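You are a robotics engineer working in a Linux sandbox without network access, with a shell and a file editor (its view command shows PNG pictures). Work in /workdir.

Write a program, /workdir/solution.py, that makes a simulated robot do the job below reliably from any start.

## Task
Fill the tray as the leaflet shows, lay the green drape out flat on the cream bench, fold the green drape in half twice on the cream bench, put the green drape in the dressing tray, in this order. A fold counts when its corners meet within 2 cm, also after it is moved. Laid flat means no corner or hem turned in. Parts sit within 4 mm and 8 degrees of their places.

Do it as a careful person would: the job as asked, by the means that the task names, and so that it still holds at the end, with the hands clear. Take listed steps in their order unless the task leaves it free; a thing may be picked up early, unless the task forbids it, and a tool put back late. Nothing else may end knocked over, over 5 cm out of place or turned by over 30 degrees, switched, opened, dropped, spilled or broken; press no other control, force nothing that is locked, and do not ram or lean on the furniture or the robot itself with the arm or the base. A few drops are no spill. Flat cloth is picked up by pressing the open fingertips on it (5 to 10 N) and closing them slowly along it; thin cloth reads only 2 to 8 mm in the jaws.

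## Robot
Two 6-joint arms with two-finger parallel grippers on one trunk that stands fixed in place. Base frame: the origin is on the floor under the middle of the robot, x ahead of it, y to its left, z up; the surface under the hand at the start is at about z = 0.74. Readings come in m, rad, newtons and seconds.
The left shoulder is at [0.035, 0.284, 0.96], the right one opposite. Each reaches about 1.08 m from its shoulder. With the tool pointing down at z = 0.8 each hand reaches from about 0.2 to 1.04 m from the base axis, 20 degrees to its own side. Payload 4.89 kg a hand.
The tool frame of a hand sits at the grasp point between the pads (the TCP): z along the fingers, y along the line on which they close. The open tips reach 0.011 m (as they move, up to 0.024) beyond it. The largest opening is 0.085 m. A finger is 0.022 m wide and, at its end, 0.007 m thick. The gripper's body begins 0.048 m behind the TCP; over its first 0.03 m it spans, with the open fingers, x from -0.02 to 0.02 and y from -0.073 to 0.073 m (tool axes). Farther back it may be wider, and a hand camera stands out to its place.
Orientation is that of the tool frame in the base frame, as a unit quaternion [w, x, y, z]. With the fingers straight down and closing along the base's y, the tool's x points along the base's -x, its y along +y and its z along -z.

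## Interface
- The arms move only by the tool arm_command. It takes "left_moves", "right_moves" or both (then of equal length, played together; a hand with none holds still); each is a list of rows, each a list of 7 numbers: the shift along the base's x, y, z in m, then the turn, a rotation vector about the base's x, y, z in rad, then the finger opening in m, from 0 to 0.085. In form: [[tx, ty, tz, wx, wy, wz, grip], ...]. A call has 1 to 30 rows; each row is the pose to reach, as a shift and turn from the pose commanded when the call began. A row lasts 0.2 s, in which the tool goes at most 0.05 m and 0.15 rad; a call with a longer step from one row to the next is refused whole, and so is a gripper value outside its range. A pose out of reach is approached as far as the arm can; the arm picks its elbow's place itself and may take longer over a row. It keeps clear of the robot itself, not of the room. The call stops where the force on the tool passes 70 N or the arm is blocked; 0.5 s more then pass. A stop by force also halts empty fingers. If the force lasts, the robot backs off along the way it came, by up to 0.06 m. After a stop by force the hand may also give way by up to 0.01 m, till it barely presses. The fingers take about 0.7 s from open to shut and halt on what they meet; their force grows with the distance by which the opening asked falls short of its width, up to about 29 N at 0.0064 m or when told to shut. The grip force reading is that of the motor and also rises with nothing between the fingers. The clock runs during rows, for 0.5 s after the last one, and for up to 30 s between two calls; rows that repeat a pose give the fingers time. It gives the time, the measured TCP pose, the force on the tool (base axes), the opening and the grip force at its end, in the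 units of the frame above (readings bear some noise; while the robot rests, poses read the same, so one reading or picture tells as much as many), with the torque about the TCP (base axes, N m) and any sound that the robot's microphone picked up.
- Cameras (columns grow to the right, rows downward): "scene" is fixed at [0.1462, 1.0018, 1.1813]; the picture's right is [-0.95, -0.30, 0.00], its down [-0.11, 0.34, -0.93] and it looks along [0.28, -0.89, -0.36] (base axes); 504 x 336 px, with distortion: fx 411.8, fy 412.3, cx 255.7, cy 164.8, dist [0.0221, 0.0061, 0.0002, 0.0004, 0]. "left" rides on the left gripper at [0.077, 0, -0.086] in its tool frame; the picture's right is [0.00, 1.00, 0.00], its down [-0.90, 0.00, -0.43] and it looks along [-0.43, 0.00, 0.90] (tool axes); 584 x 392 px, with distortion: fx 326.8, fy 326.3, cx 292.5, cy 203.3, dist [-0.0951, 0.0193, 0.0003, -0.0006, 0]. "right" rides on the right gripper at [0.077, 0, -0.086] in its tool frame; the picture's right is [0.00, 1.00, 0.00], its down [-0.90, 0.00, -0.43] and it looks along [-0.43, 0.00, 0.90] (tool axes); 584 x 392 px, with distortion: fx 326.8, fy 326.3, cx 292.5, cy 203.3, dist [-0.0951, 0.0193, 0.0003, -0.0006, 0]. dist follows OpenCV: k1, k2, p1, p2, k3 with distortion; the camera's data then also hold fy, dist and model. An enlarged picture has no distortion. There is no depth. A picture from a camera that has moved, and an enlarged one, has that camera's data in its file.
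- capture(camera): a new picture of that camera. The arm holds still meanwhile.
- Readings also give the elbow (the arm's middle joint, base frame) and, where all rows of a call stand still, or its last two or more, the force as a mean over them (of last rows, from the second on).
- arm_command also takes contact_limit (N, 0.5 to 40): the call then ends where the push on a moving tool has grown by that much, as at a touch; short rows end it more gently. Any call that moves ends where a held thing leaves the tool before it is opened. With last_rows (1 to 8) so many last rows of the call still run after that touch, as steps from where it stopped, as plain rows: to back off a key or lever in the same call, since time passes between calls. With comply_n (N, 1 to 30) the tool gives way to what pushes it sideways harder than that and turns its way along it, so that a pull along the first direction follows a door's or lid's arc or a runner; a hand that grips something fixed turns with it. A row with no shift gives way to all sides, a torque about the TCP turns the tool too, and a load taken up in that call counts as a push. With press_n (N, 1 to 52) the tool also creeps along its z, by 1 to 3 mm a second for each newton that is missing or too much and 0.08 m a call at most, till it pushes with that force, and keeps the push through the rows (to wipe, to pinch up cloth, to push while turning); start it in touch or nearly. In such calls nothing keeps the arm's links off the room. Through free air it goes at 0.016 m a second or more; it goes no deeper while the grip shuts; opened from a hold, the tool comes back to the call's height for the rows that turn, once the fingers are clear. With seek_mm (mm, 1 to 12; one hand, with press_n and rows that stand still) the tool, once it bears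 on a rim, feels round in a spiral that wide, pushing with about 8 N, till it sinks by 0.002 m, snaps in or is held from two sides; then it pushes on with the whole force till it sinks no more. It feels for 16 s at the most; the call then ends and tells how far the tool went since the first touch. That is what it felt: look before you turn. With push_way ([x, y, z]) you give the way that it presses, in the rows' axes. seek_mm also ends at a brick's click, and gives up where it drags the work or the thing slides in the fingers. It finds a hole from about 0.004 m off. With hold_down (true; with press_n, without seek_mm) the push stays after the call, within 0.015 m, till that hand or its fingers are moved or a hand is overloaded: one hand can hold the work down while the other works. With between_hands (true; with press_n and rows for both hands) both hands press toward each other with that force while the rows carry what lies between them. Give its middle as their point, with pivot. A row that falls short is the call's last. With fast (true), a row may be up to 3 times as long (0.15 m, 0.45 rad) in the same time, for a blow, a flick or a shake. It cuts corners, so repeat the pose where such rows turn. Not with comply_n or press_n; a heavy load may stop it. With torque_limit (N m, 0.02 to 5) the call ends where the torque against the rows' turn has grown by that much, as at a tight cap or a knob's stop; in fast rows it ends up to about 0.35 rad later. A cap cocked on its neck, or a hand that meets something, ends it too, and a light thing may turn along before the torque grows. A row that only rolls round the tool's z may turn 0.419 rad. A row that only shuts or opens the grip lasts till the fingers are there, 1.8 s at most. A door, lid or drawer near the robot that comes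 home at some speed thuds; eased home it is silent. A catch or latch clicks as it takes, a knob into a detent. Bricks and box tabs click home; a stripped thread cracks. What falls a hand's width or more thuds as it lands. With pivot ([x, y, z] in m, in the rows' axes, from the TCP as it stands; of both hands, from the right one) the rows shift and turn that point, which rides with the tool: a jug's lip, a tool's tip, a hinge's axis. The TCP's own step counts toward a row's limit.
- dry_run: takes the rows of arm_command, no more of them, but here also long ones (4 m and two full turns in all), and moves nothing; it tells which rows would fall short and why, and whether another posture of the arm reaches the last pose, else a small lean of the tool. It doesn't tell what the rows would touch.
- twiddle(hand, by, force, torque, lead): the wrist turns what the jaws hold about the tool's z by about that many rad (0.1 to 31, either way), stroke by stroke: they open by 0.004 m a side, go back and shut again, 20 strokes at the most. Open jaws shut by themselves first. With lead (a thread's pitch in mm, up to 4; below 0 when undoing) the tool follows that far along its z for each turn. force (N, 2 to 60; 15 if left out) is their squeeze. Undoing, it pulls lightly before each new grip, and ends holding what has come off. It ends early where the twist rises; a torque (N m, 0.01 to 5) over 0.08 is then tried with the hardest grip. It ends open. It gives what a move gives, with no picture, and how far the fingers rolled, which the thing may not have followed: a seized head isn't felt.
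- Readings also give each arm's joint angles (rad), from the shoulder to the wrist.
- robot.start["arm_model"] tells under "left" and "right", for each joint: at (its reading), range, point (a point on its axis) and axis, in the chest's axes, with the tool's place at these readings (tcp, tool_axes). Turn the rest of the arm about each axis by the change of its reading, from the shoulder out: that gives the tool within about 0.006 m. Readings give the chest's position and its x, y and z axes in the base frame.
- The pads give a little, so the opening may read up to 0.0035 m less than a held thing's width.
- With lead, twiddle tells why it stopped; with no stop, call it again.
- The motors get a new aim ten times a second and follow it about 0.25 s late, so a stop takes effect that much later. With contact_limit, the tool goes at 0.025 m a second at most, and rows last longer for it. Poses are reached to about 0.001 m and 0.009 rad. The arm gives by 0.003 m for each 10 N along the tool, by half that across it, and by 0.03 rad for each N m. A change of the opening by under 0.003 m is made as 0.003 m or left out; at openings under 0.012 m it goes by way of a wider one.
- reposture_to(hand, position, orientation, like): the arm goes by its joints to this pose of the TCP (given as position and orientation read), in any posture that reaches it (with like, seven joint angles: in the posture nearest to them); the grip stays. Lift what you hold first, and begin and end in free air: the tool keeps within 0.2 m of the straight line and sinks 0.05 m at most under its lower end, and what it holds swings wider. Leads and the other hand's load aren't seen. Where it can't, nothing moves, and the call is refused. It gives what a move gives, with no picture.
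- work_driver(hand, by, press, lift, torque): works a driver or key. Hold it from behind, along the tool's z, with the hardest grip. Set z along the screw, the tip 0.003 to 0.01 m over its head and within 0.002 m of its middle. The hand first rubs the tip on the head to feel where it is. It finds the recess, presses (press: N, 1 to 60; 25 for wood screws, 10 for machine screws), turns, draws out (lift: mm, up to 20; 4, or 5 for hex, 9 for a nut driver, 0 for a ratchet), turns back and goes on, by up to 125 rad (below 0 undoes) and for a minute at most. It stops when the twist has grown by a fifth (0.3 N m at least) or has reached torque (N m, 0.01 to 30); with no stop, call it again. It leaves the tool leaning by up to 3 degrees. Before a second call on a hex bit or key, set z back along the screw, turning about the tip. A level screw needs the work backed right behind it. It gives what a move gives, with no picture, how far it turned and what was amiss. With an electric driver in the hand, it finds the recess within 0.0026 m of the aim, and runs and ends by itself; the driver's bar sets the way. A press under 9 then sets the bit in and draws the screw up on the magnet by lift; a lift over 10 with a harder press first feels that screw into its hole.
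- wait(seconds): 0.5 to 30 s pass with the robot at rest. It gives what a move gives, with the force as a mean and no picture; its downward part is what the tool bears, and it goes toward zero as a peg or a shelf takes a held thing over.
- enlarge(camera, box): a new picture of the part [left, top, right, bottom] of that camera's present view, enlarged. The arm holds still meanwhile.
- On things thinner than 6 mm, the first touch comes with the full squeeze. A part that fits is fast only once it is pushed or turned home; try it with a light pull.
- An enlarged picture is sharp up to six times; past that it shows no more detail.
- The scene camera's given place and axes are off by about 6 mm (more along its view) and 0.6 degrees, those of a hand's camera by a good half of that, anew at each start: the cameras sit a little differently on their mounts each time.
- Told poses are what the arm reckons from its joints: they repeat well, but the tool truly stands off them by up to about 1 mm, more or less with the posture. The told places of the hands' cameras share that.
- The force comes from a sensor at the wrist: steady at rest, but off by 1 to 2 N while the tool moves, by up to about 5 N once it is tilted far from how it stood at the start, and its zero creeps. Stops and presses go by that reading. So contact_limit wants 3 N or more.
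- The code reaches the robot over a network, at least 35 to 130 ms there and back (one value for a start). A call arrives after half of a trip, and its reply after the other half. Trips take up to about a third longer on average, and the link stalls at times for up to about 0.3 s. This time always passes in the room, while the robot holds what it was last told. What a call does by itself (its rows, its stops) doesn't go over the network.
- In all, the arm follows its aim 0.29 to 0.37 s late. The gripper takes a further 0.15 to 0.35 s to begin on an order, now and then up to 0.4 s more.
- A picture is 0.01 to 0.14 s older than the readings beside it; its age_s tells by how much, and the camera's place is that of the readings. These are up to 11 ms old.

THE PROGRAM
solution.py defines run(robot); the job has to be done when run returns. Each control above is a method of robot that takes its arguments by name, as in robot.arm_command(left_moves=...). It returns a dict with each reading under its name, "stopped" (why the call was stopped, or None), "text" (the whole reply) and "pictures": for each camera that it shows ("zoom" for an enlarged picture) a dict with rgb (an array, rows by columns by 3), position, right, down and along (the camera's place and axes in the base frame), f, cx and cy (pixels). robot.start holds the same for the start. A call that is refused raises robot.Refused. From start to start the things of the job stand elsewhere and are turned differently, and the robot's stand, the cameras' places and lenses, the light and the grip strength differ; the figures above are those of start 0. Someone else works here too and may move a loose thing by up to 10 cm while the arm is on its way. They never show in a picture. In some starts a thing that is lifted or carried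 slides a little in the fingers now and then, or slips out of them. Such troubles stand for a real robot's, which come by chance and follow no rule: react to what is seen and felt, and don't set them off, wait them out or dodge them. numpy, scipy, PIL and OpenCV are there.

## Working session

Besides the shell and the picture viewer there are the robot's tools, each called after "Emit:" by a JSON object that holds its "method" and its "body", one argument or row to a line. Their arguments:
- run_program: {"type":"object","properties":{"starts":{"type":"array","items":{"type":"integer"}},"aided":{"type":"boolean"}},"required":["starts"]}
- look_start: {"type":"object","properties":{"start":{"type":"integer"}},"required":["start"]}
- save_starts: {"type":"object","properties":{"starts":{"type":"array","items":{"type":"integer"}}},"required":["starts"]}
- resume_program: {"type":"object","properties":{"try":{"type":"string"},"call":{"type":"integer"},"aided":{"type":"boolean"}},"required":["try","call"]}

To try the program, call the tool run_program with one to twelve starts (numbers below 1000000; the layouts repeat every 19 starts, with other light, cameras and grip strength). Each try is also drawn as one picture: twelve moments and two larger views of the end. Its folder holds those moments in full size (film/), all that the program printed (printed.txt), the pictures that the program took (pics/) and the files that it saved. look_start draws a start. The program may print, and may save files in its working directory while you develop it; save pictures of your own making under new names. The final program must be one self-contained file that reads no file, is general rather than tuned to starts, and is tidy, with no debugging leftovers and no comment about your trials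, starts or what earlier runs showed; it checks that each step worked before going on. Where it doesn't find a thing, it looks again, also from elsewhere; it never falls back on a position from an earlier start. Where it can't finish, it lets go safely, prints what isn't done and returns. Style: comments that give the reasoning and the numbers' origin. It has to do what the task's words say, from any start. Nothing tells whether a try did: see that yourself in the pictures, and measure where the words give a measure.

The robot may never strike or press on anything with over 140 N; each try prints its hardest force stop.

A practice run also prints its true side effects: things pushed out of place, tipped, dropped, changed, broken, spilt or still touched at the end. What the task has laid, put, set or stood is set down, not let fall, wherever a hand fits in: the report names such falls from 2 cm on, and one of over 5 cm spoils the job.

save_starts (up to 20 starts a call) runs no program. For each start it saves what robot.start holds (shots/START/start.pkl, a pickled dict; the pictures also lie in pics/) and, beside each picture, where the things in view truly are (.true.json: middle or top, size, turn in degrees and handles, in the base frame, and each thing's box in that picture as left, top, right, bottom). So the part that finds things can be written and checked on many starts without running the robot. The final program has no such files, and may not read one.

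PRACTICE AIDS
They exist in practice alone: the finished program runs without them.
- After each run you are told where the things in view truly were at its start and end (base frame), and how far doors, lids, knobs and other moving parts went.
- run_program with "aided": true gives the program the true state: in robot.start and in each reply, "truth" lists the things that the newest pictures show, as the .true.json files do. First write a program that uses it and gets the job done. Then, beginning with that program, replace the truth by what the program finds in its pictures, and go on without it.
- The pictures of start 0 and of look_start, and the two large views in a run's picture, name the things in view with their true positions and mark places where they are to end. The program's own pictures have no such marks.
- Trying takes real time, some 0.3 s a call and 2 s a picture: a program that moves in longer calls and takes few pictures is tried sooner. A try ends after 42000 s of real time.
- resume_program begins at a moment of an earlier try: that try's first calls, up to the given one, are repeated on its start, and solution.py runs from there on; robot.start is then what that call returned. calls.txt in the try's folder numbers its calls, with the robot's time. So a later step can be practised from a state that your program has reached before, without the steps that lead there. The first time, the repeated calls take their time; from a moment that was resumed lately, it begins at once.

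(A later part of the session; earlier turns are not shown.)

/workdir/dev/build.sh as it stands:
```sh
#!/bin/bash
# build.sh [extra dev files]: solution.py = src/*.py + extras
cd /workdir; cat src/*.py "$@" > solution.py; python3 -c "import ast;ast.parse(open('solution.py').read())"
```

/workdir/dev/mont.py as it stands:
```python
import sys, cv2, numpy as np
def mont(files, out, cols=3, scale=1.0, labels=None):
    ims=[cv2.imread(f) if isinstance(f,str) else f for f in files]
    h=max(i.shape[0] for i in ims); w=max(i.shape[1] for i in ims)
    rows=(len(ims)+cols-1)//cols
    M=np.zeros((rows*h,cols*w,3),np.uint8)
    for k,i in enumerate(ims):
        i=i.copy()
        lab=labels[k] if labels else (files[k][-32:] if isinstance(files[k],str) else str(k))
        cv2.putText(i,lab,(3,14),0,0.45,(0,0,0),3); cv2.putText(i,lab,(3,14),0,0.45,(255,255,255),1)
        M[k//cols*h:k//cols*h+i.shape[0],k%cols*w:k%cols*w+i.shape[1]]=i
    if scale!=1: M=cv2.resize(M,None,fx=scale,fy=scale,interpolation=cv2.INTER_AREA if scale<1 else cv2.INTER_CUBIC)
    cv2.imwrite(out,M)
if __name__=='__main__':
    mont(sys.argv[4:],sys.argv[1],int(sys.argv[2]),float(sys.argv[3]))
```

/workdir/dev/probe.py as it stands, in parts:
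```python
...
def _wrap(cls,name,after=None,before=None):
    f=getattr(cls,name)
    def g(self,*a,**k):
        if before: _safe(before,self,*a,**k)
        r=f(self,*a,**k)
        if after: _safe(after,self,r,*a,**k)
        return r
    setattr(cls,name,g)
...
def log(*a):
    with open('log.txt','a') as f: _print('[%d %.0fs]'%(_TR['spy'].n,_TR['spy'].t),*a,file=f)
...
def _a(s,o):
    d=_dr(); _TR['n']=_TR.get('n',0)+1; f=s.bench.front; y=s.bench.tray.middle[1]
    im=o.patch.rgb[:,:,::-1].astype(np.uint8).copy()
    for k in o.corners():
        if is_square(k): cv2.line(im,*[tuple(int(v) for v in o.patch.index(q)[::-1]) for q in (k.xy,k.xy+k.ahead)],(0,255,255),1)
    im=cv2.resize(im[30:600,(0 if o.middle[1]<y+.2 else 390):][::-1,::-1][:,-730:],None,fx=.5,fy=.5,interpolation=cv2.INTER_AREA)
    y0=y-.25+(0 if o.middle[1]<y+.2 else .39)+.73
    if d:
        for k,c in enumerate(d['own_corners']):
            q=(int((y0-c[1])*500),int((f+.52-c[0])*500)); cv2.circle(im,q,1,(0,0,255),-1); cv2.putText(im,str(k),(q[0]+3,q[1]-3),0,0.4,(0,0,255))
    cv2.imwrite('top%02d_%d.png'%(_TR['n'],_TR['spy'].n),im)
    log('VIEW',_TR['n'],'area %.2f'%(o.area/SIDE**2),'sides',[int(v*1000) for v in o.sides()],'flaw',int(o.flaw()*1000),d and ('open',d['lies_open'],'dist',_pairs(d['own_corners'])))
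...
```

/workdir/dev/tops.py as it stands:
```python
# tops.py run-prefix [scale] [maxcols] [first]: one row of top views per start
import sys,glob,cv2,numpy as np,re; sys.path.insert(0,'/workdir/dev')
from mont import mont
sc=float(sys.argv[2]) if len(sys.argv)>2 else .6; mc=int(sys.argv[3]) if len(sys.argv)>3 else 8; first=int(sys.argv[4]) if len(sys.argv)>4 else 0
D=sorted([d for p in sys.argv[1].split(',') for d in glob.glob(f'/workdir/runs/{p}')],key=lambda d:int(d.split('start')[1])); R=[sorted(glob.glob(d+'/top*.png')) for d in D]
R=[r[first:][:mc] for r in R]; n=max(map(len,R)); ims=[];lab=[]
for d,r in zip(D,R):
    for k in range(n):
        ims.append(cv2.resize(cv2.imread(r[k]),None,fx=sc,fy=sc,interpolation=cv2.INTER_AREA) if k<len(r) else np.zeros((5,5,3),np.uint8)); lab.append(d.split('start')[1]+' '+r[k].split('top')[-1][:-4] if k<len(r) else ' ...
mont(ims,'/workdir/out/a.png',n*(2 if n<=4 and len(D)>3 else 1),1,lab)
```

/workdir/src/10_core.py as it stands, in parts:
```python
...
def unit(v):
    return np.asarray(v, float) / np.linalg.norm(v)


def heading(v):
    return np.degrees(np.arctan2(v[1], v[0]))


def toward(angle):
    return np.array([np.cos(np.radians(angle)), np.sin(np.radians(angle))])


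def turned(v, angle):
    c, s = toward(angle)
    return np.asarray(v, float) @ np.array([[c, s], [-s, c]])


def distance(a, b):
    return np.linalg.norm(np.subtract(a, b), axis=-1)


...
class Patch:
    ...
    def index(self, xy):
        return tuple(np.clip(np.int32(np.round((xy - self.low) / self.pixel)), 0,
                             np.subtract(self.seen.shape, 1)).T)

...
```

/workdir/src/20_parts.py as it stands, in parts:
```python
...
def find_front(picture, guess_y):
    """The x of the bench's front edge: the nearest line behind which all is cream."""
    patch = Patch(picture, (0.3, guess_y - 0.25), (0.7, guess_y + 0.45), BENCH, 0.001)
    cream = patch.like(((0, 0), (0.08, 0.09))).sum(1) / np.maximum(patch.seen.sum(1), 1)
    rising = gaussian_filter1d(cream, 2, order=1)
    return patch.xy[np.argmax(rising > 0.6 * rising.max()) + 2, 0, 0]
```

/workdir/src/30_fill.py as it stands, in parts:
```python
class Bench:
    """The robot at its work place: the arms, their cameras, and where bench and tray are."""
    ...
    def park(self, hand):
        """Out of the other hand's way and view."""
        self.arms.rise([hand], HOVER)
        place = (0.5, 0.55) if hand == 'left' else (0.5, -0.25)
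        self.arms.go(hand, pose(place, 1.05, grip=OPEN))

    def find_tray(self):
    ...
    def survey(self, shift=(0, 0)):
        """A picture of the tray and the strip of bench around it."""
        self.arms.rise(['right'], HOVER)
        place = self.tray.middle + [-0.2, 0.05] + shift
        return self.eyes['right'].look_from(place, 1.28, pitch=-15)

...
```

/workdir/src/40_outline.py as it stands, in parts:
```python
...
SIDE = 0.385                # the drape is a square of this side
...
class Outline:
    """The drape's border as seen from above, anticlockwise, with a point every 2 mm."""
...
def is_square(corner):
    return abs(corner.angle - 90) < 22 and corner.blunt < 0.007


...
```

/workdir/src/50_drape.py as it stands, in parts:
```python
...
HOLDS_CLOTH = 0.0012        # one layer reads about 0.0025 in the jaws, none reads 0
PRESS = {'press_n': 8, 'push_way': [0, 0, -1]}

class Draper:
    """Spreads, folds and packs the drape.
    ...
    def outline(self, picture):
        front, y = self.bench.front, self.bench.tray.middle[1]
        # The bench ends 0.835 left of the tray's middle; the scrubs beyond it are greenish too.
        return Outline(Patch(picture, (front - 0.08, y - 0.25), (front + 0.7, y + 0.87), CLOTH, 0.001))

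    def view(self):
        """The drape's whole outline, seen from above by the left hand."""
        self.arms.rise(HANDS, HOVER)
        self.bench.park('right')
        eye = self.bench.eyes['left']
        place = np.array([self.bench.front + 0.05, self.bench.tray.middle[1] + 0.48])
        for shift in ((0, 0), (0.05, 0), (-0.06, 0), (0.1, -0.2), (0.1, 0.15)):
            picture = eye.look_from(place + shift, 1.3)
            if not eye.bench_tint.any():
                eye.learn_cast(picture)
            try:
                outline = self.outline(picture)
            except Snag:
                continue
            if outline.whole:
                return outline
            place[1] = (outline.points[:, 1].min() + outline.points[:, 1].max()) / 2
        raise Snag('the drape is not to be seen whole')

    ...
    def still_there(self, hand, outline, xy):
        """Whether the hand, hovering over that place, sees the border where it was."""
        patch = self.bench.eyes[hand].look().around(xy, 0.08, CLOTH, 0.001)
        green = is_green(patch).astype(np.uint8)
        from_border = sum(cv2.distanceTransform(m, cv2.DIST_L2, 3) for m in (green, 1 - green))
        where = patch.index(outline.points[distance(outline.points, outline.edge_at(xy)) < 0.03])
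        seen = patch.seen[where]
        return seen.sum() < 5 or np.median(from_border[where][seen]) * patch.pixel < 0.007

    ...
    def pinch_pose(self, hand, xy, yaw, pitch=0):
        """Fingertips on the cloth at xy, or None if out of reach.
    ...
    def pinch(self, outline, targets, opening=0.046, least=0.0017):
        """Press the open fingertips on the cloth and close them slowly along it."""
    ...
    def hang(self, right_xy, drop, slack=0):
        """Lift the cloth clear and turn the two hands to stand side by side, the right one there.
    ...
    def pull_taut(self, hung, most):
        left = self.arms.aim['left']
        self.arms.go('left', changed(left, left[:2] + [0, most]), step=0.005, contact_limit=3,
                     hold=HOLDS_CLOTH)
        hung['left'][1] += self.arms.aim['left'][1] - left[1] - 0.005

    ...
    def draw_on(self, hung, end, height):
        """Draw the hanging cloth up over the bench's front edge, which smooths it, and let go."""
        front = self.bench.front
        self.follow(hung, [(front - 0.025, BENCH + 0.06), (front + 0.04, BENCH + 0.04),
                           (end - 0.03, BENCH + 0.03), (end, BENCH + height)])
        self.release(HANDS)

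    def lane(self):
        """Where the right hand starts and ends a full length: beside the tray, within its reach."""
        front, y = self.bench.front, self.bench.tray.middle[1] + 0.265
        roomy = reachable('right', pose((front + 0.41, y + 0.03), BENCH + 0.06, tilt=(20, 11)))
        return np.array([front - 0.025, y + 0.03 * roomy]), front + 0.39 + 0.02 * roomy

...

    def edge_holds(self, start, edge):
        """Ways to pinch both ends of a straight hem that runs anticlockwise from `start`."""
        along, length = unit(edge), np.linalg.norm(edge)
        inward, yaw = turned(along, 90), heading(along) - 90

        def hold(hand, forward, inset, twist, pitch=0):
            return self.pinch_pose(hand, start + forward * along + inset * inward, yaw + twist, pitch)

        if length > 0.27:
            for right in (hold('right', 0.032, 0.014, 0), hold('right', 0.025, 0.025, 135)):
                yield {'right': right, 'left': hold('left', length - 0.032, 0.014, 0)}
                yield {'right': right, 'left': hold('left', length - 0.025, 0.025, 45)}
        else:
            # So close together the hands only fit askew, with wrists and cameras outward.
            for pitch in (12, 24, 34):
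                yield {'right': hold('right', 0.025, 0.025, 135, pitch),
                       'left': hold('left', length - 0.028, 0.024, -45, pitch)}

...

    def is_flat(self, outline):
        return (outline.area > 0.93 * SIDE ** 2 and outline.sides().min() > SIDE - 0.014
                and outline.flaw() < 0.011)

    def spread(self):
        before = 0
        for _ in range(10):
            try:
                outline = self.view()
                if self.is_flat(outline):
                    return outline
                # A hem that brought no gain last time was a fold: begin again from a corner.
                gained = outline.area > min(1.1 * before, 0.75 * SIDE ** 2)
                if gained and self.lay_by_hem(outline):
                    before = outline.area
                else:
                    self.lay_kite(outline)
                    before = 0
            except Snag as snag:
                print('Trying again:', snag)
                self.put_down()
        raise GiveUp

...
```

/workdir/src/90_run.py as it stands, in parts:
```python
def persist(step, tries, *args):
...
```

View /workdir/out/a.png

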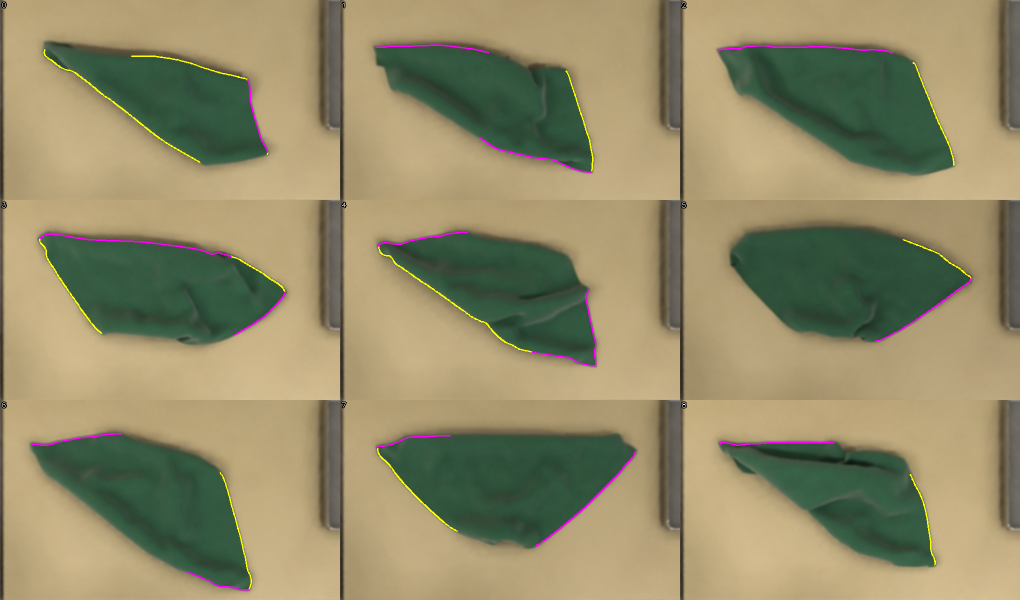

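```bash
cd /workdir; python3 - <<'E'
s=open('src/50_drape.py').read()
a=s.index('    def edge_holds(self, start, edge):'); b=s.index('    def is_flat(self, outline):')
s=s[:a]+'''    def hem_holds(self, hem):
        """Ways to pinch both ends of a hem, whose points run anticlockwise."""
        def hold(hand, forward, inset, twist, pitch=0):
            i = int(forward / Outline.STEP) % len(hem)
            along = unit(hem[min(i + 15, len(hem) - 1)] - hem[max(i - 15, 0)])
            return self.pinch_pose(hand, hem[i] + inset * turned(along, 90),
                                   heading(along) - 90 + twist, pitch)

        if distance(hem[0], hem[-1]) > 0.27:
            for right in (hold('right', 0.032, 0.014, 0), hold('right', 0.026, 0.023, 135)):
                yield {'right': right, 'left': hold('left', -0.032, 0.014, 0)}
                yield {'right': right, 'left': hold('left', -0.026, 0.023, 45)}
        else:
            # So close together the hands only fit askew, with wrists and cameras outward.
            for pitch in (12, 24, 34):
                yield {'right': hold('right', 0.026, 0.023, 135, pitch),
                       'left': hold('left', -0.026, 0.023, -45, pitch)}

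    def free_hems(self, outline):
        """The hems on the drape's right side, longest first."""
        corners = outline.corners()
        if not corners:
            return []
        hems = [outline.hem(min(corners, key=lambda c: c.xy @ toward(55)), 1)]
        if outline.area > 0.62 * SIDE ** 2:         # more than a kite can have
            hems += [outline.hem(c, -1) for c in corners if is_square(c)]
        return sorted((hem for hem in hems if distance(hem[0], hem[-1]) > 0.125
                       and -45 < heading(hem[-1] - hem[0]) < 70), key=len, reverse=True)

    def lay_by_hem(self, outline):
        """Hang the drape by the longest free hem and lay it out. False if there is none.

        Half a hem is enough to make the neighbouring one hang free, for the next round."""
        for hem in self.free_hems(outline):
            targets = next(filter(self.possible, self.hem_holds(hem)), None)
            if targets:
                self.pinch(outline, targets)
                begin, end = self.lane()
                hung = self.hang(begin, SIDE if distance(hem[0], hem[-1]) > 0.3 else 0.45, slack=0.025)
                self.pull_taut(hung, 0.05)
                self.draw_on(hung, end, 0.011)
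                return True
        return False

'''+s[b:]
s=s.replace("for _ in range(10):\n            try:\n                outline = self.view()","for _ in range(ROUNDS):\n            try:\n                outline = self.view()")
s=s.replace("PRESS = {","ROUNDS = 10\nPRESS = {")
open('src/50_drape.py','w').write(s)
p=open('dev/probe.py').read()
p=p.replace('''    for k in o.corners():
        if is_square(k): cv2.line(im,*[tuple(int(v) for v in o.patch.index(q)[::-1]) for q in (k.xy,k.xy+k.ahead)],(0,255,255),1)
''','''    for h in s.free_hems(o)[:1]: cv2.polylines(im,[np.array(o.patch.index(h)).T[:,::-1].astype(np.int32)],False,(0,255,255),2)
    import pickle; pickle.dump(dict(rgb=o.patch.rgb.astype(np.uint8),seen=o.patch.seen,low=o.patch.low,tint=s.bench.eyes['left'].bench_tint,front=f,tray=s.bench.tray.middle,truth=d),open('top%02d.pkl'%_TR['n'],'wb'))
''')
p+='''
def _a(s,r,t):
    if not r: log('  not possible',{h:(None if q is None else q[:6].round(2).tolist()) for h,q in t.items()})
_wrap(Draper,'possible',_a)
'''
open('dev/probe.py','w').write(p)
E
cat > dev/skip.py <<'E'

# dev entry for resumed tries: skip the filling
def _run(robot):
    bench = Bench(robot)
    bench.park('left'); bench.find_tray(); bench.front = find_front(bench.survey(), bench.tray.middle[1])
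    draper = Draper(bench)
    draper.spread()
    for step in (draper.fold_across, draper.fold_along, draper.pack):
        persist(lambda: step(draper.view()), 3)
    draper.view()
E
sed -i 's/^ROUNDS = 10/ROUNDS = 5/' src/50_drape.py; dev/build.sh dev/probe.py dev/skip.py; sed -n '148,153p' runs/027_start7/calls.txt | cut -c1-120
```

```text
148 275.4 s arm_command
149 276.3 s arm_command
150 279.9 s arm_command
151 280.0 s capture
152 280.3 s dry_run
153 283.2 s arm_command
```

Emit:
{"method": "resume_program", "body": {
  "try": "027_start7",
  "call": 118,
  "aided": true
}}

```text
start 7: the program ran to its end; ended at 297 s after 50 calls; force stops 0; side effects: none; picture: runs/028_start7/film.png
truly, at the start (base frame, m): steel gallipot middle [0.612, 0.103, 0.76], turned -48.0 degrees; steel gallipot middle [0.642, 0.018, 0.76], turned -84.0 degrees; small iodine vial middle [0.625, -0.15, 0.779], turned -102.0 degrees; small spirit vial middle [0.6, -0.312, 0.779], turned -147.0 degrees; capped suture tube middle [0.594, -0.23, 0.778], turned 150.0 degrees; green drape middle [0.828, 0.314, 0.758], its own corners [[0.8, 0.34, 0.741], [0.72, 0.244, 0.741], [0.877, 0.313, 0.741], [0.908, 0.449, 0.741]], 26% lying open; cream bench top [0.923, 0.071, 0.74], turned -90.0 degrees; dressing tray top [0.823, -0.114, 0.744], turned -90.0 degrees; dressing tray middle [0.823, -0.174, 0.751], turned -90.0 degrees; leaflet middle [1.084, -0.264, 0.873], turned -89.0 degrees
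truly, at the end (base frame, m): steel gallipot middle [0.735, -0.286, 0.764], turned -51.0 degrees; steel gallipot middle [0.815, -0.286, 0.764], turned -54.0 degrees; small iodine vial middle [0.905, -0.28, 0.783], turned -132.0 degrees; small spirit vial middle [0.904, -0.338, 0.783], turned 152.0 degrees; capped suture tube middle [0.776, -0.346, 0.782], turned 151.0 degrees; green drape middle [0.756, 0.34, 0.754], its own corners [[0.749, 0.332, 0.741], [0.868, 0.585, 0.741], [0.805, 0.247, 0.741], [0.678, 0.141, 0.742]], 35% lying open; cream bench top [0.923, 0.071, 0.74], turned -90.0 degrees; dressing tray top [0.823, -0.114, 0.744], turned -90.0 degrees; dressing tray middle [0.823, -0.174, 0.751], turned -90.0 degrees
CRASH GiveUp()
```

```bash
cd /workdir; cut -c1-260 runs/028_start7/log.txt | head -50
```

```text
[8 216s] VIEW 1 area 0.36 sides [204, 443, 110, 478] flaw 63 ('open', 0.36, 'dist', [99, 181, 211, 281, 343, 492])
[20 240s] pinch {'right': (4.0, 65, [4.0, 11.0]), 'left': (0.0, -126, [-7.0, -10.0])}
[22 244s] >> Trying again: the pinch did not take the cloth
[26 252s] VIEW 2 area 0.35 sides [196, 447, 112, 470] flaw 57 ('open', 0.35, 'dist', [101, 165, 203, 279, 343, 482])
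[29 257s] >> Trying again: the drape has moved
[33 266s] VIEW 3 area 0.35 sides [198, 445, 108, 475] flaw 57 ('open', 0.35, 'dist', [101, 165, 203, 279, 343, 482])
[36 271s] >> Trying again: the drape has moved
[40 279s] VIEW 4 area 0.35 sides [198, 446, 110, 473] flaw 57 ('open', 0.35, 'dist', [101, 165, 203, 279, 343, 482])
[43 284s] >> Trying again: the drape has moved
[47 292s] VIEW 5 area 0.35 sides [198, 444, 109, 475] flaw 57 ('open', 0.35, 'dist', [101, 165, 203, 279, 343, 482])
[50 297s] >> Trying again: the drape has moved
[50 297s] Traceback (most recent call last):
  File "solution.py", line 1192, in run
    try: _run(_Spy(robot))
         ~~~~^^^^^^^^^^^^^
  File "solution.py", line 1242, in _run
    draper.spread()
    ~~~~~~~~~~~~~^^
  File "solution.py", line 1060, in spread
    raise GiveUp
<run_path>.GiveUp

[50 297s] END t 297.2 real 773
```

```bash
cd /workdir; ls runs/028_start7/pics | grep png | tr '\n' ' '; rm -f out/a.png; P=runs/028_start7; python3 dev/mont.py out/a.png 3 0.7 $P/top01*.png $(ls $P/pics/*.png | sed -n '6,7p') $P/top02*.png $(ls $P/pics/*.png | sed -n '9,10p')
```

```text
145_left.png 149_right.png 151_right.png 154_left.png 158_right.png 159_left.png 175_left.png 178_right.png 183_left.png 186_right.png 190_left.png 194_right.png 198_left.png 201_right.png 
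```

View /workdir/out/a.png

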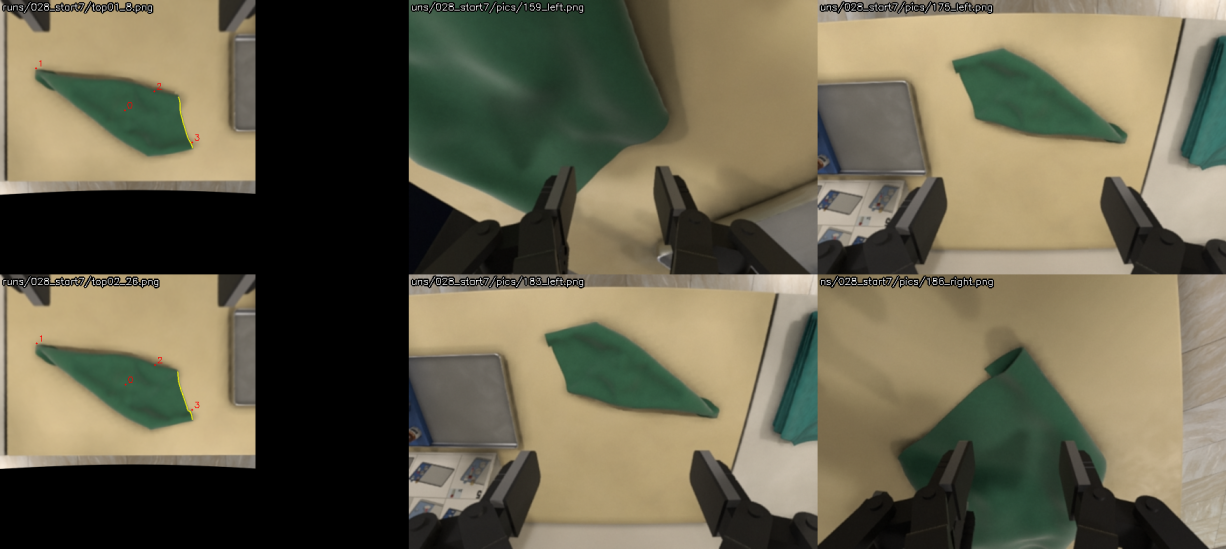

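```bash
cd /workdir; python3 - <<'E'
s=open('src/50_drape.py').read()
s=s.replace("self.bench.tray.middle[1] + 0.48])","self.bench.tray.middle[1] + 0.4])")
s=s.replace("* patch.pixel < 0.007","* patch.pixel < 0.016")
s=s.replace('''            for pitch in (12, 24, 34):
                yield {'right': hold('right', 0.026, 0.023, 135, pitch),
                       'left': hold('left', -0.026, 0.023, -45, pitch)}''','''            # The left one keeps off the hollow roll in which such a hem ends.
            back = np.clip(len(hem) * Outline.STEP - 0.105, 0.025, 0.045)
            for pitch in (12, 24, 34):
                yield {'right': hold('right', 0.026, 0.023, 135, pitch),
                       'left': hold('left', -back, 0.033, -45, pitch)}''')
s=s.replace("ROUNDS = 5","ROUNDS = 6")
open('src/50_drape.py','w').write(s)
E
dev/build.sh dev/probe.py
```

```text
(no output)
```

Emit:
{"method": "run_program", "body": {
  "starts": [38,39,40,41,42,43,44,46],
  "aided": true
}}

```text
start 38: the program ran to its end; ended at 357 s after 198 calls; force stops 0; side effects: none; picture: runs/029_start38/film.png
truly, at the start (base frame, m): steel gallipot middle [0.43, -0.166, 0.76], turned 42.0 degrees; steel gallipot middle [0.464, -0.307, 0.76], turned -86.0 degrees; small iodine vial middle [0.644, -0.007, 0.779], turned -84.0 degrees; small spirit vial middle [0.484, -0.41, 0.779], turned 13.0 degrees; capped suture tube middle [0.47, -0.565, 0.778], turned -139.0 degrees; green drape middle [0.643, 0.198, 0.761], its own corners [[0.613, 0.203, 0.741], [0.556, 0.103, 0.741], [0.687, 0.202, 0.741], [0.689, 0.344, 0.741]], 22% lying open; cream bench top [0.773, -0.079, 0.74], turned -90.0 degrees; dressing tray top [0.673, -0.264, 0.744], turned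 -90.0 degrees; dressing tray middle [0.673, -0.324, 0.751], turned -90.0 degrees; leaflet middle [0.931, -0.386, 0.873], turned -88.0 degrees
truly, at the end (base frame, m): steel gallipot middle [0.57, -0.428, 0.764], turned 39.0 degrees; steel gallipot middle [0.65, -0.432, 0.764], turned -88.0 degrees; small iodine vial middle [0.741, -0.428, 0.783], turned -85.0 degrees; small spirit vial middle [0.737, -0.488, 0.783], turned 9.0 degrees; capped suture tube middle [0.607, -0.488, 0.782], turned -140.0 degrees; green drape middle [0.647, 0.263, 0.754], its own corners [[0.697, 0.327, 0.741], [0.549, 0.078, 0.758], [0.505, 0.139, 0.743], [0.623, 0.384, 0.743]], 29% lying open; cream bench top [0.773, -0.079, 0.74], turned -90.0 degrees; dressing tray top [0.668, -0.259, 0.744], turned -93.0 degrees; folded teal scrub top middle [0.628, 0.756, 0.769], turned -89.0 degrees; folded teal scrub top middle [0.624, 0.746, 0.749], turned -91.0 degrees; dressing tray middle [0.664, -0.319, 0.751], turned -93.0 degrees
CRASH GiveUp()

start 39: the program ran to its end; ended at 389 s after 213 calls; force stops 0; side effects: none; picture: runs/029_start39/film.png
truly, at the start (base frame, m): steel gallipot middle [0.472, -0.16, 0.76], turned 6.0 degrees; steel gallipot middle [0.632, -0.009, 0.76], turned 158.0 degrees; small iodine vial middle [0.533, -0.578, 0.779], turned 17.0 degrees; small spirit vial middle [0.481, -0.363, 0.779], turned 121.0 degrees; capped suture tube middle [0.463, -0.49, 0.778], turned -35.0 degrees; green drape middle [0.678, 0.186, 0.757], its own corners [[0.643, 0.194, 0.741], [0.578, 0.095, 0.741], [0.752, 0.19, 0.741], [0.732, 0.348, 0.741]], 30% lying open; cream bench top [0.773, -0.079, 0.74], turned -90.0 degrees; dressing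 tray top [0.673, -0.264, 0.744], turned -90.0 degrees; dressing tray middle [0.673, -0.324, 0.751], turned -90.0 degrees
truly, at the end (base frame, m): steel gallipot middle [0.664, -0.437, 0.764], turned 8.0 degrees; steel gallipot middle [0.584, -0.437, 0.764], turned 158.0 degrees; small iodine vial middle [0.754, -0.43, 0.783], turned -13.0 degrees; small spirit vial middle [0.754, -0.489, 0.783], turned 121.0 degrees; capped suture tube middle [0.625, -0.496, 0.782], turned -35.0 degrees; green drape middle [0.656, 0.27, 0.748], its own corners [[0.604, -0.001, 0.75], [0.614, 0.301, 0.741], [0.683, 0.459, 0.748], [0.669, 0.251, 0.741]], 37% lying open; cream bench top [0.773, -0.079, 0.74], turned -90.0 degrees; dressing tray top [0.673, -0.264, 0.744], turned -90.0 degrees; folded teal scrub top middle [0.628, 0.756, 0.769], turned -89.0 degrees; folded teal scrub top middle [0.624, 0.746, 0.749], turned -91.0 degrees; dressing tray middle [0.673, -0.324, 0.751], turned -90.0 degrees
CRASH GiveUp()

start 40: the program ran to its end; ended at 31 s after 27 calls; force stops 0; side effects: none; picture: runs/029_start40/film.png
truly, at the start (base frame, m): steel gallipot middle [0.68, 0.095, 0.76], turned 127.0 degrees; steel gallipot middle [0.565, -0.074, 0.76], turned 168.0 degrees; small iodine vial middle [0.527, -0.279, 0.779], turned 64.0 degrees; small spirit vial middle [0.542, -0.404, 0.779], turned -23.0 degrees; capped suture tube middle [0.663, -0.487, 0.778], turned 147.0 degrees; green drape middle [0.737, 0.256, 0.76], its own corners [[0.711, 0.276, 0.741], [0.632, 0.181, 0.741], [0.798, 0.254, 0.743], [0.828, 0.37, 0.741]], 24% lying open; cream bench top [0.873, 0.021, 0.74], turned -90.0 degrees; dressing tray top [0.773, -0.164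, 0.744], turned -90.0 degrees; dressing tray middle [0.773, -0.224, 0.751], turned -90.0 degrees
truly, at the end (base frame, m): steel gallipot middle [0.68, 0.095, 0.76], turned 127.0 degrees; steel gallipot middle [0.565, -0.074, 0.76], turned 168.0 degrees; small iodine vial middle [0.527, -0.279, 0.779], turned 64.0 degrees; small spirit vial middle [0.542, -0.404, 0.779], turned -23.0 degrees; capped suture tube middle [0.663, -0.487, 0.778], turned 147.0 degrees; green drape middle [0.737, 0.256, 0.76], its own corners [[0.711, 0.276, 0.741], [0.632, 0.181, 0.741], [0.798, 0.254, 0.743], [0.828, 0.37, 0.741]], 24% lying open; cream bench top [0.873, 0.021, 0.74], turned -90.0 degrees; dressing tray top [0.773, -0.164, 0.744], turned -90.0 degrees
CRASH GiveUp()

start 41: the program ran to its end; ended at 370 s after 202 calls; force stops 0; side effects: none; picture: runs/029_start41/film.png
truly, at the start (base frame, m): steel gallipot middle [0.468, -0.236, 0.76], turned 76.0 degrees; steel gallipot middle [0.518, 0.091, 0.76], turned -18.0 degrees; small iodine vial middle [0.459, -0.097, 0.779], turned -156.0 degrees; small spirit vial middle [0.445, -0.309, 0.779], turned -91.0 degrees; capped suture tube middle [0.445, -0.388, 0.778], turned 128.0 degrees; green drape middle [0.756, 0.19, 0.758], its own corners [[0.719, 0.195, 0.741], [0.669, 0.096, 0.741], [0.821, 0.205, 0.744], [0.828, 0.334, 0.749]], 24% lying open; cream bench top [0.773, -0.029, 0.74], turned -90.0 degrees; dressing tray top [0.673, -0.214, 0.744], turned -90.0 degrees; dressing tray middle [0.673, -0.274, 0.751], turned -90.0 degrees
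truly, at the end (base frame, m): steel gallipot middle [0.585, -0.387, 0.764], turned 47.0 degrees; steel gallipot middle [0.664, -0.387, 0.764], turned -18.0 degrees; small iodine vial middle [0.755, -0.38, 0.783], turned -156.0 degrees; small spirit vial middle [0.756, -0.439, 0.783], turned -152.0 degrees; capped suture tube middle [0.626, -0.446, 0.782], turned 128.0 degrees; green drape middle [0.653, 0.076, 0.746], its own corners [[0.706, 0.119, 0.741], [0.446, 0.209, 0.741], [0.465, 0.047, 0.741], [0.8, -0.013, 0.744]], 54% lying open; cream bench top [0.773, -0.029, 0.74], turned -90.0 degrees; dressing tray top [0.673, -0.214, 0.744], turned -90.0 degrees; leaflet middle [0.97, -0.286, 0.873], turned -92.0 degrees; dressing tray middle [0.673, -0.274, 0.751], turned -90.0 degrees
CRASH GiveUp()

start 42: the program ran to its end; ended at 350 s after 200 calls; force stops 1, the hardest at 70 N; side effects: none; picture: runs/029_start42/film.png
truly, at the start (base frame, m): steel gallipot middle [0.552, -0.019, 0.76], turned 27.0 degrees; steel gallipot middle [0.549, -0.13, 0.76], turned 39.0 degrees; small iodine vial middle [0.543, -0.228, 0.779], turned -91.0 degrees; small spirit vial middle [0.565, -0.431, 0.779], turned -17.0 degrees; capped suture tube middle [0.56, -0.342, 0.778], turned 144.0 degrees; green drape middle [0.774, 0.222, 0.759], its own corners [[0.735, 0.242, 0.741], [0.684, 0.124, 0.741], [0.834, 0.23, 0.741], [0.824, 0.37, 0.741]], 26% lying open; cream bench top [0.873, 0.021, 0.74], turned -90.0 degrees; dressing tray top [0.773, -0.164, 0.744], turned -90.0 degrees; dressing tray middle [0.773, -0.224, 0.751], turned -90.0 degrees
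truly, at the end (base frame, m): steel gallipot middle [0.689, -0.337, 0.764], turned 25.0 degrees; steel gallipot middle [0.769, -0.339, 0.764], turned 3.0 degrees; small iodine vial middle [0.859, -0.335, 0.783], turned -93.0 degrees; small spirit vial middle [0.857, -0.395, 0.783], turned 8.0 degrees; capped suture tube middle [0.727, -0.398, 0.782], turned 151.0 degrees; green drape middle [0.721, 0.189, 0.744], its own corners [[0.941, 0.04, 0.741], [0.551, 0.031, 0.741], [0.496, 0.277, 0.741], [0.724, 0.19, 0.741]], 62% lying open; cream bench top [0.873, 0.021, 0.74], turned -90.0 degrees; leaflet middle [1.053, -0.257, 0.873], turned -97.0 degrees; dressing tray middle [0.78, -0.227, 0.751], turned -92.0 degrees
CRASH GiveUp()

start 43: the program ran to its end; ended at 599 s after 307 calls; force stops 0; side effects: none; picture: runs/029_start43/film.png
truly, at the start (base frame, m): steel gallipot middle [0.686, 0.054, 0.76], turned 71.0 degrees; steel gallipot middle [0.778, 0.012, 0.76], turned -133.0 degrees; small iodine vial middle [0.606, -0.401, 0.779], turned -44.0 degrees; small spirit vial middle [0.585, -0.138, 0.779], turned 14.0 degrees; capped suture tube middle [0.58, -0.229, 0.778], turned -174.0 degrees; green drape middle [0.86, 0.192, 0.759], its own corners [[0.828, 0.191, 0.741], [0.78, 0.088, 0.741], [0.897, 0.2, 0.741], [0.899, 0.336, 0.741]], 24% lying open; cream bench top [0.923, -0.029, 0.74], turned -90.0 degrees; dressing tray top [0.823, -0.214, 0.744], turned -90.0 degrees; dressing tray middle [0.823, -0.274, 0.751], turned -90.0 degrees
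truly, at the end (base frame, m): steel gallipot middle [0.815, -0.387, 0.764], turned 74.0 degrees; steel gallipot middle [0.734, -0.385, 0.764], turned -132.0 degrees; small iodine vial middle [0.904, -0.38, 0.783], turned -44.0 degrees; small spirit vial middle [0.904, -0.439, 0.783], turned -12.0 degrees; capped suture tube middle [0.775, -0.445, 0.782], turned -172.0 degrees; green drape middle [0.812, -0.212, 0.749], its own corners [[0.705, -0.302, 0.752], [0.707, -0.305, 0.752], [0.707, -0.29, 0.745], [0.752, -0.314, 0.747]], 26% lying open; cream bench top [0.923, -0.029, 0.74], turned -90.0 degrees; dressing tray top [0.823, -0.214, 0.744], turned -90.0 degrees

start 44: the program ran to its end; ended at 368 s after 217 calls; force stops 0; side effects: none; picture: runs/029_start44/film.png
truly, at the start (base frame, m): steel gallipot middle [0.425, 0.161, 0.76], turned -1.0 degrees; steel gallipot middle [0.411, -0.149, 0.76], turned 3.0 degrees; small iodine vial middle [0.563, -0.436, 0.779], turned -26.0 degrees; small spirit vial middle [0.545, 0.09, 0.779], turned 99.0 degrees; capped suture tube middle [0.42, -0.409, 0.778], turned 87.0 degrees; green drape middle [0.671, 0.283, 0.76], its own corners [[0.646, 0.302, 0.741], [0.572, 0.205, 0.741], [0.724, 0.28, 0.741], [0.749, 0.397, 0.741]], 23% lying open; cream bench top [0.723, 0.071, 0.74], turned -90.0 degrees; dressing tray top [0.623, -0.114, 0.744], turned -90.0 degrees; dressing tray middle [0.623, -0.174, 0.751], turned -90.0 degrees; leaflet middle [0.943, -0.166, 0.873], turned -96.0 degrees
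truly, at the end (base frame, m): steel gallipot middle [0.614, -0.285, 0.764], turned -1.0 degrees; steel gallipot middle [0.535, -0.286, 0.764], turned 2.0 degrees; small iodine vial middle [0.704, -0.278, 0.783], turned -86.0 degrees; small spirit vial middle [0.705, -0.339, 0.783], turned 39.0 degrees; capped suture tube middle [0.576, -0.346, 0.782], turned 87.0 degrees; green drape middle [0.579, 0.354, 0.747], its own corners [[0.575, 0.077, 0.741], [0.605, 0.42, 0.741], [0.682, 0.592, 0.741], [0.532, 0.3, 0.741]], 43% lying open; cream bench top [0.723, 0.071, 0.74], turned -90.0 degrees; dressing tray top [0.623, -0.114, 0.744], turned -90.0 degrees; dressing tray middle [0.623, -0.174, 0.751], turned -90.0 degrees
CRASH GiveUp()

start 46: the program ran to its end; ended at 407 s after 224 calls; force stops 0; side effects: none; picture: runs/029_start46/film.png
truly, at the start (base frame, m): steel gallipot middle [0.563, 0.042, 0.76], turned 68.0 degrees; steel gallipot middle [0.539, -0.19, 0.76], turned 112.0 degrees; small iodine vial middle [0.552, -0.042, 0.779], turned -107.0 degrees; small spirit vial middle [0.534, -0.306, 0.779], turned 164.0 degrees; capped suture tube middle [0.499, -0.391, 0.778], turned -130.0 degrees; green drape middle [0.751, 0.179, 0.759], its own corners [[0.721, 0.19, 0.741], [0.663, 0.083, 0.741], [0.805, 0.194, 0.741], [0.801, 0.321, 0.741]], 26% lying open; cream bench top [0.823, 0.021, 0.74], turned -90.0 degrees; dressing tray top [0.723, -0.164, 0.744], turned -90.0 degrees; dressing tray middle [0.723, -0.224, 0.751], turned -90.0 degrees
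truly, at the end (base frame, m): steel gallipot middle [0.715, -0.336, 0.764], turned 8.0 degrees; steel gallipot middle [0.635, -0.336, 0.764], turned 112.0 degrees; small iodine vial middle [0.806, -0.329, 0.783], turned -101.0 degrees; small spirit vial middle [0.806, -0.389, 0.783], turned 134.0 degrees; capped suture tube middle [0.676, -0.395, 0.782], turned -130.0 degrees; green drape middle [0.68, 0.156, 0.745], its own corners [[0.654, 0.068, 0.745], [0.447, 0.238, 0.742], [0.523, 0.128, 0.743], [0.895, 0.079, 0.768]], 40% lying open; cream bench top [0.823, 0.021, 0.74], turned -90.0 degrees; dressing tray top [0.723, -0.164, 0.744], turned -90.0 degrees; leaflet middle [0.986, -0.192, 0.873], turned -94.0 degrees; dressing tray middle [0.723, -0.224, 0.751], turned -90.0 degrees
CRASH GiveUp()
```

```bash
cd /workdir; rm -f out/a.png; python3 dev/tops.py '029_start3[89],029_start4[1-6]' 0.55 7 2; for s in 38 39 40 41 42 43 44 46; do echo "== $s"; grep -E ">>|STOP|SHORT|END|not poss|dry|pinch" runs/029_start$s/log.txt | cut -c1-170; done
```

```text
== 38
[100 170s] pinch {'left': (8.1, 44, [1.0, -0.0])}
[117 204s] pinch {'left': (2.0, -55, [1.0, 1.0])}
[136 239s] pinch {'left': (2.5, 4, [0.0, -0.0])}
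[157 277s] pinch {'left': (2.0, 27, [0.0, 0.0])}
[158 282s] STOP stopped in row 25 (left hand): the held thing left the tool; the commanded pose is now the measured one 0.0 0.0848
[158 282s] >> Trying again: the load slipped out of the fingers
[174 306s] pinch {'left': (8.4, -10, [-0.0, -3.0])}
[193 340s] pinch {'left': (3.6, 58, [-0.0, 0.0])}
[198 357s] END t 356.7 real 1471
== 39
[16 27s] >> Trying again: something is in the way at the first gallipot
[112 182s] pinch {'left': (2.1, 39, [-1.0, 1.0])}
[133 225s] pinch {'left': (2.8, 26, [1.0, -3.0])}
[151 258s] pinch {'right': (3.9, 98, [-0.0, 12.0]), 'left': (3.2, -64, [6.0, -10.0])}
[174 299s] pinch {'left': (2.3, 44, [-0.0, 0.0])}
[193 337s] pinch {'left': (3.7, -74, [2.0, 1.0])}
[208 372s] pinch {'left': (6.4, 63, [0.0, 0.0])}
[213 389s] END t 388.6 real 1564
== 40
[9 10s] >> Trying again: the tray is not to be seen
[18 21s] >> Trying again: the tray is not to be seen
[27 30s] >> Trying again: the tray is not to be seen
[27 30s] END t 30.4 real 54
== 41
[67 104s] >> Trying again: the spirit vial does not sit in its hole
[73 113s] >> Trying again: the spirit vial is not to be seen
[73 113s] >> gave up spirit vial
[106 170s] pinch {'left': (3.4, 42, [0.0, 0.0])}
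[121 206s] pinch {'left': (8.7, 0, [0.0, -0.0])}
[136 239s] pinch {'left': (2.3, -69, [0.0, -0.0])}
[151 273s] pinch {'left': (4.2, 60, [0.0, 0.0])}
[171 313s] pinch {'left': (2.7, 68, [2.0, -1.0])}
[194 353s] pinch {'right': (6.5, 46, [9.0, 8.0]), 'left': (2.3, -138, [-9.0, -8.0])}
[202 370s] END t 370.0 real 1557
== 42
[102 167s] pinch {'left': (4.0, 44, [-1.0, 1.0])}
[120 203s] pinch {'right': (0.0, 107, [-3.0, 12.0]), 'left': (2.4, -71, [3.0, -12.0])}
[122 208s] >> Trying again: the pinch did not take the cloth
[138 239s] pinch {'right': (2.0, 105, [-4.0, 11.0]), 'left': (4.4, -77, [1.0, -12.0])}
[155 270s] STOP stopped in row 2 (left hand): the force on the tool passed its limit at 70 N (the readings are from after the  0.0488 0.0836
[155 270s] >> Trying again: the arm was stopped: stopped in row 2 (left hand): the force on the tool passed its limit at 70 N (the readings are from after the stop); the 
[172 302s] pinch {'left': (0.8, 68, [-2.0, 1.0])}
[174 306s] >> Trying again: the pinch did not take the cloth
[192 330s] pinch {'right': (2.0, 71, [8.0, 10.0]), 'left': (2.0, -118, [-6.0, -11.0])}
[200 350s] END t 350.4 real 1388
== 43
[67 112s] >> Trying again: the spirit vial does not sit in its hole
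[73 121s] >> Trying again: the spirit vial is not to be seen
[73 121s] >> gave up spirit vial
[112 185s] pinch {'left': (2.4, 43, [-1.0, 1.0])}
[127 224s] pinch {'left': (2.4, 73, [0.0, 0.0])}
[148 263s] pinch {'right': (1.6, 56, [7.0, 10.0]), 'left': (2.0, -117, [-6.0, -10.0])}
[150 267s] >> Trying again: the pinch did not take the cloth
[162 292s] pinch {'right': (2.7, 57, [6.0, 10.0]), 'left': (2.0, -114, [-5.0, -11.0])}
[174 318s]   not possible {'right': [0.63, 0.01, 0.76, -91.97, -0.0, -0.0], 'left': None}
[188 343s] pinch {'right': (3.2, -92, [0.0, 0.0]), 'left': (3.2, -51, [15.0, -20.0])}
[215 403s] pinch {'left': (2.4, -92, [0.0, -0.0]), 'right': (10.8, 87, [0.0, 0.0])}
[217 407s] >> Trying again: the pinch did not take the cloth
[228 431s] pinch {'left': (2.7, -92, [0.0, -0.0]), 'right': (11.2, 87, [0.0, 0.0])}
[230 436s] >> Trying again: the pinch did not take the cloth
[247 473s] pinch {'left': (2.7, -92, [0.0, -0.0]), 'right': (2.7, 87, [0.0, 0.0])}
[267 511s] pinch {'left': (3.2, 0, [-12.0, -1.0]), 'right': (2.4, 0, [12.0, -1.0])}
[269 516s] >> Trying again: the pinch did not take the cloth
[283 543s] pinch {'left': (4.4, 0, [-12.0, 1.0]), 'right': (8.8, 0, [13.0, -1.0])}
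[299 579s] pinch {'left': (6.0, -85, [-4.0, -0.0]), 'right': (6.0, 93, [-4.0, 0.0])}
[307 599s] END t 599.2 real 2579
== 44
[19 30s] >> Trying again: the fingers missed the first gallipot
[75 121s] >> Trying again: the spirit vial does not sit in its hole
[81 128s] >> Trying again: the spirit vial is not to be seen
[81 128s] >> gave up spirit vial
[116 178s] pinch {'left': (3.2, 29, [-0.0, 1.0])}
[137 222s] pinch {'left': (0.0, 18, [-1.0, 3.0])}
[139 226s] >> Trying again: the pinch did not take the cloth
[156 246s] pinch {'left': (4.0, 16, [0.0, 0.0])}
[175 283s] pinch {'left': (3.2, -54, [-2.0, -1.0])}
[196 320s] pinch {'left': (2.4, -55, [0.0, 0.0])}
[213 353s] pinch {'left': (4.0, 50, [-1.0, 1.0])}
[217 368s] END t 368.2 real 1428
== 46
[67 109s] >> Trying again: the spirit vial does not sit in its hole
[73 116s] >> Trying again: the spirit vial is not to be seen
[73 116s] >> gave up spirit vial
[106 173s] pinch {'left': (2.4, 37, [0.0, 0.0])}
[127 214s] pinch {'left': (2.0, 86, [0.0, 0.0])}
[149 254s] pinch {'left': (2.4, 43, [0.0, 0.0])}
[171 300s] pinch {'right': (2.8, 50, [9.0, 8.0]), 'left': (2.0, -113, [-5.0, -11.0])}
[194 344s] pinch {'left': (2.4, -15, [0.0, -0.0])}
[216 387s] pinch {'right': (2.0, 55, [7.0, 10.0]), 'left': (2.0, -108, [-3.0, -11.0])}
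[224 407s] END t 406.7 real 1689
```

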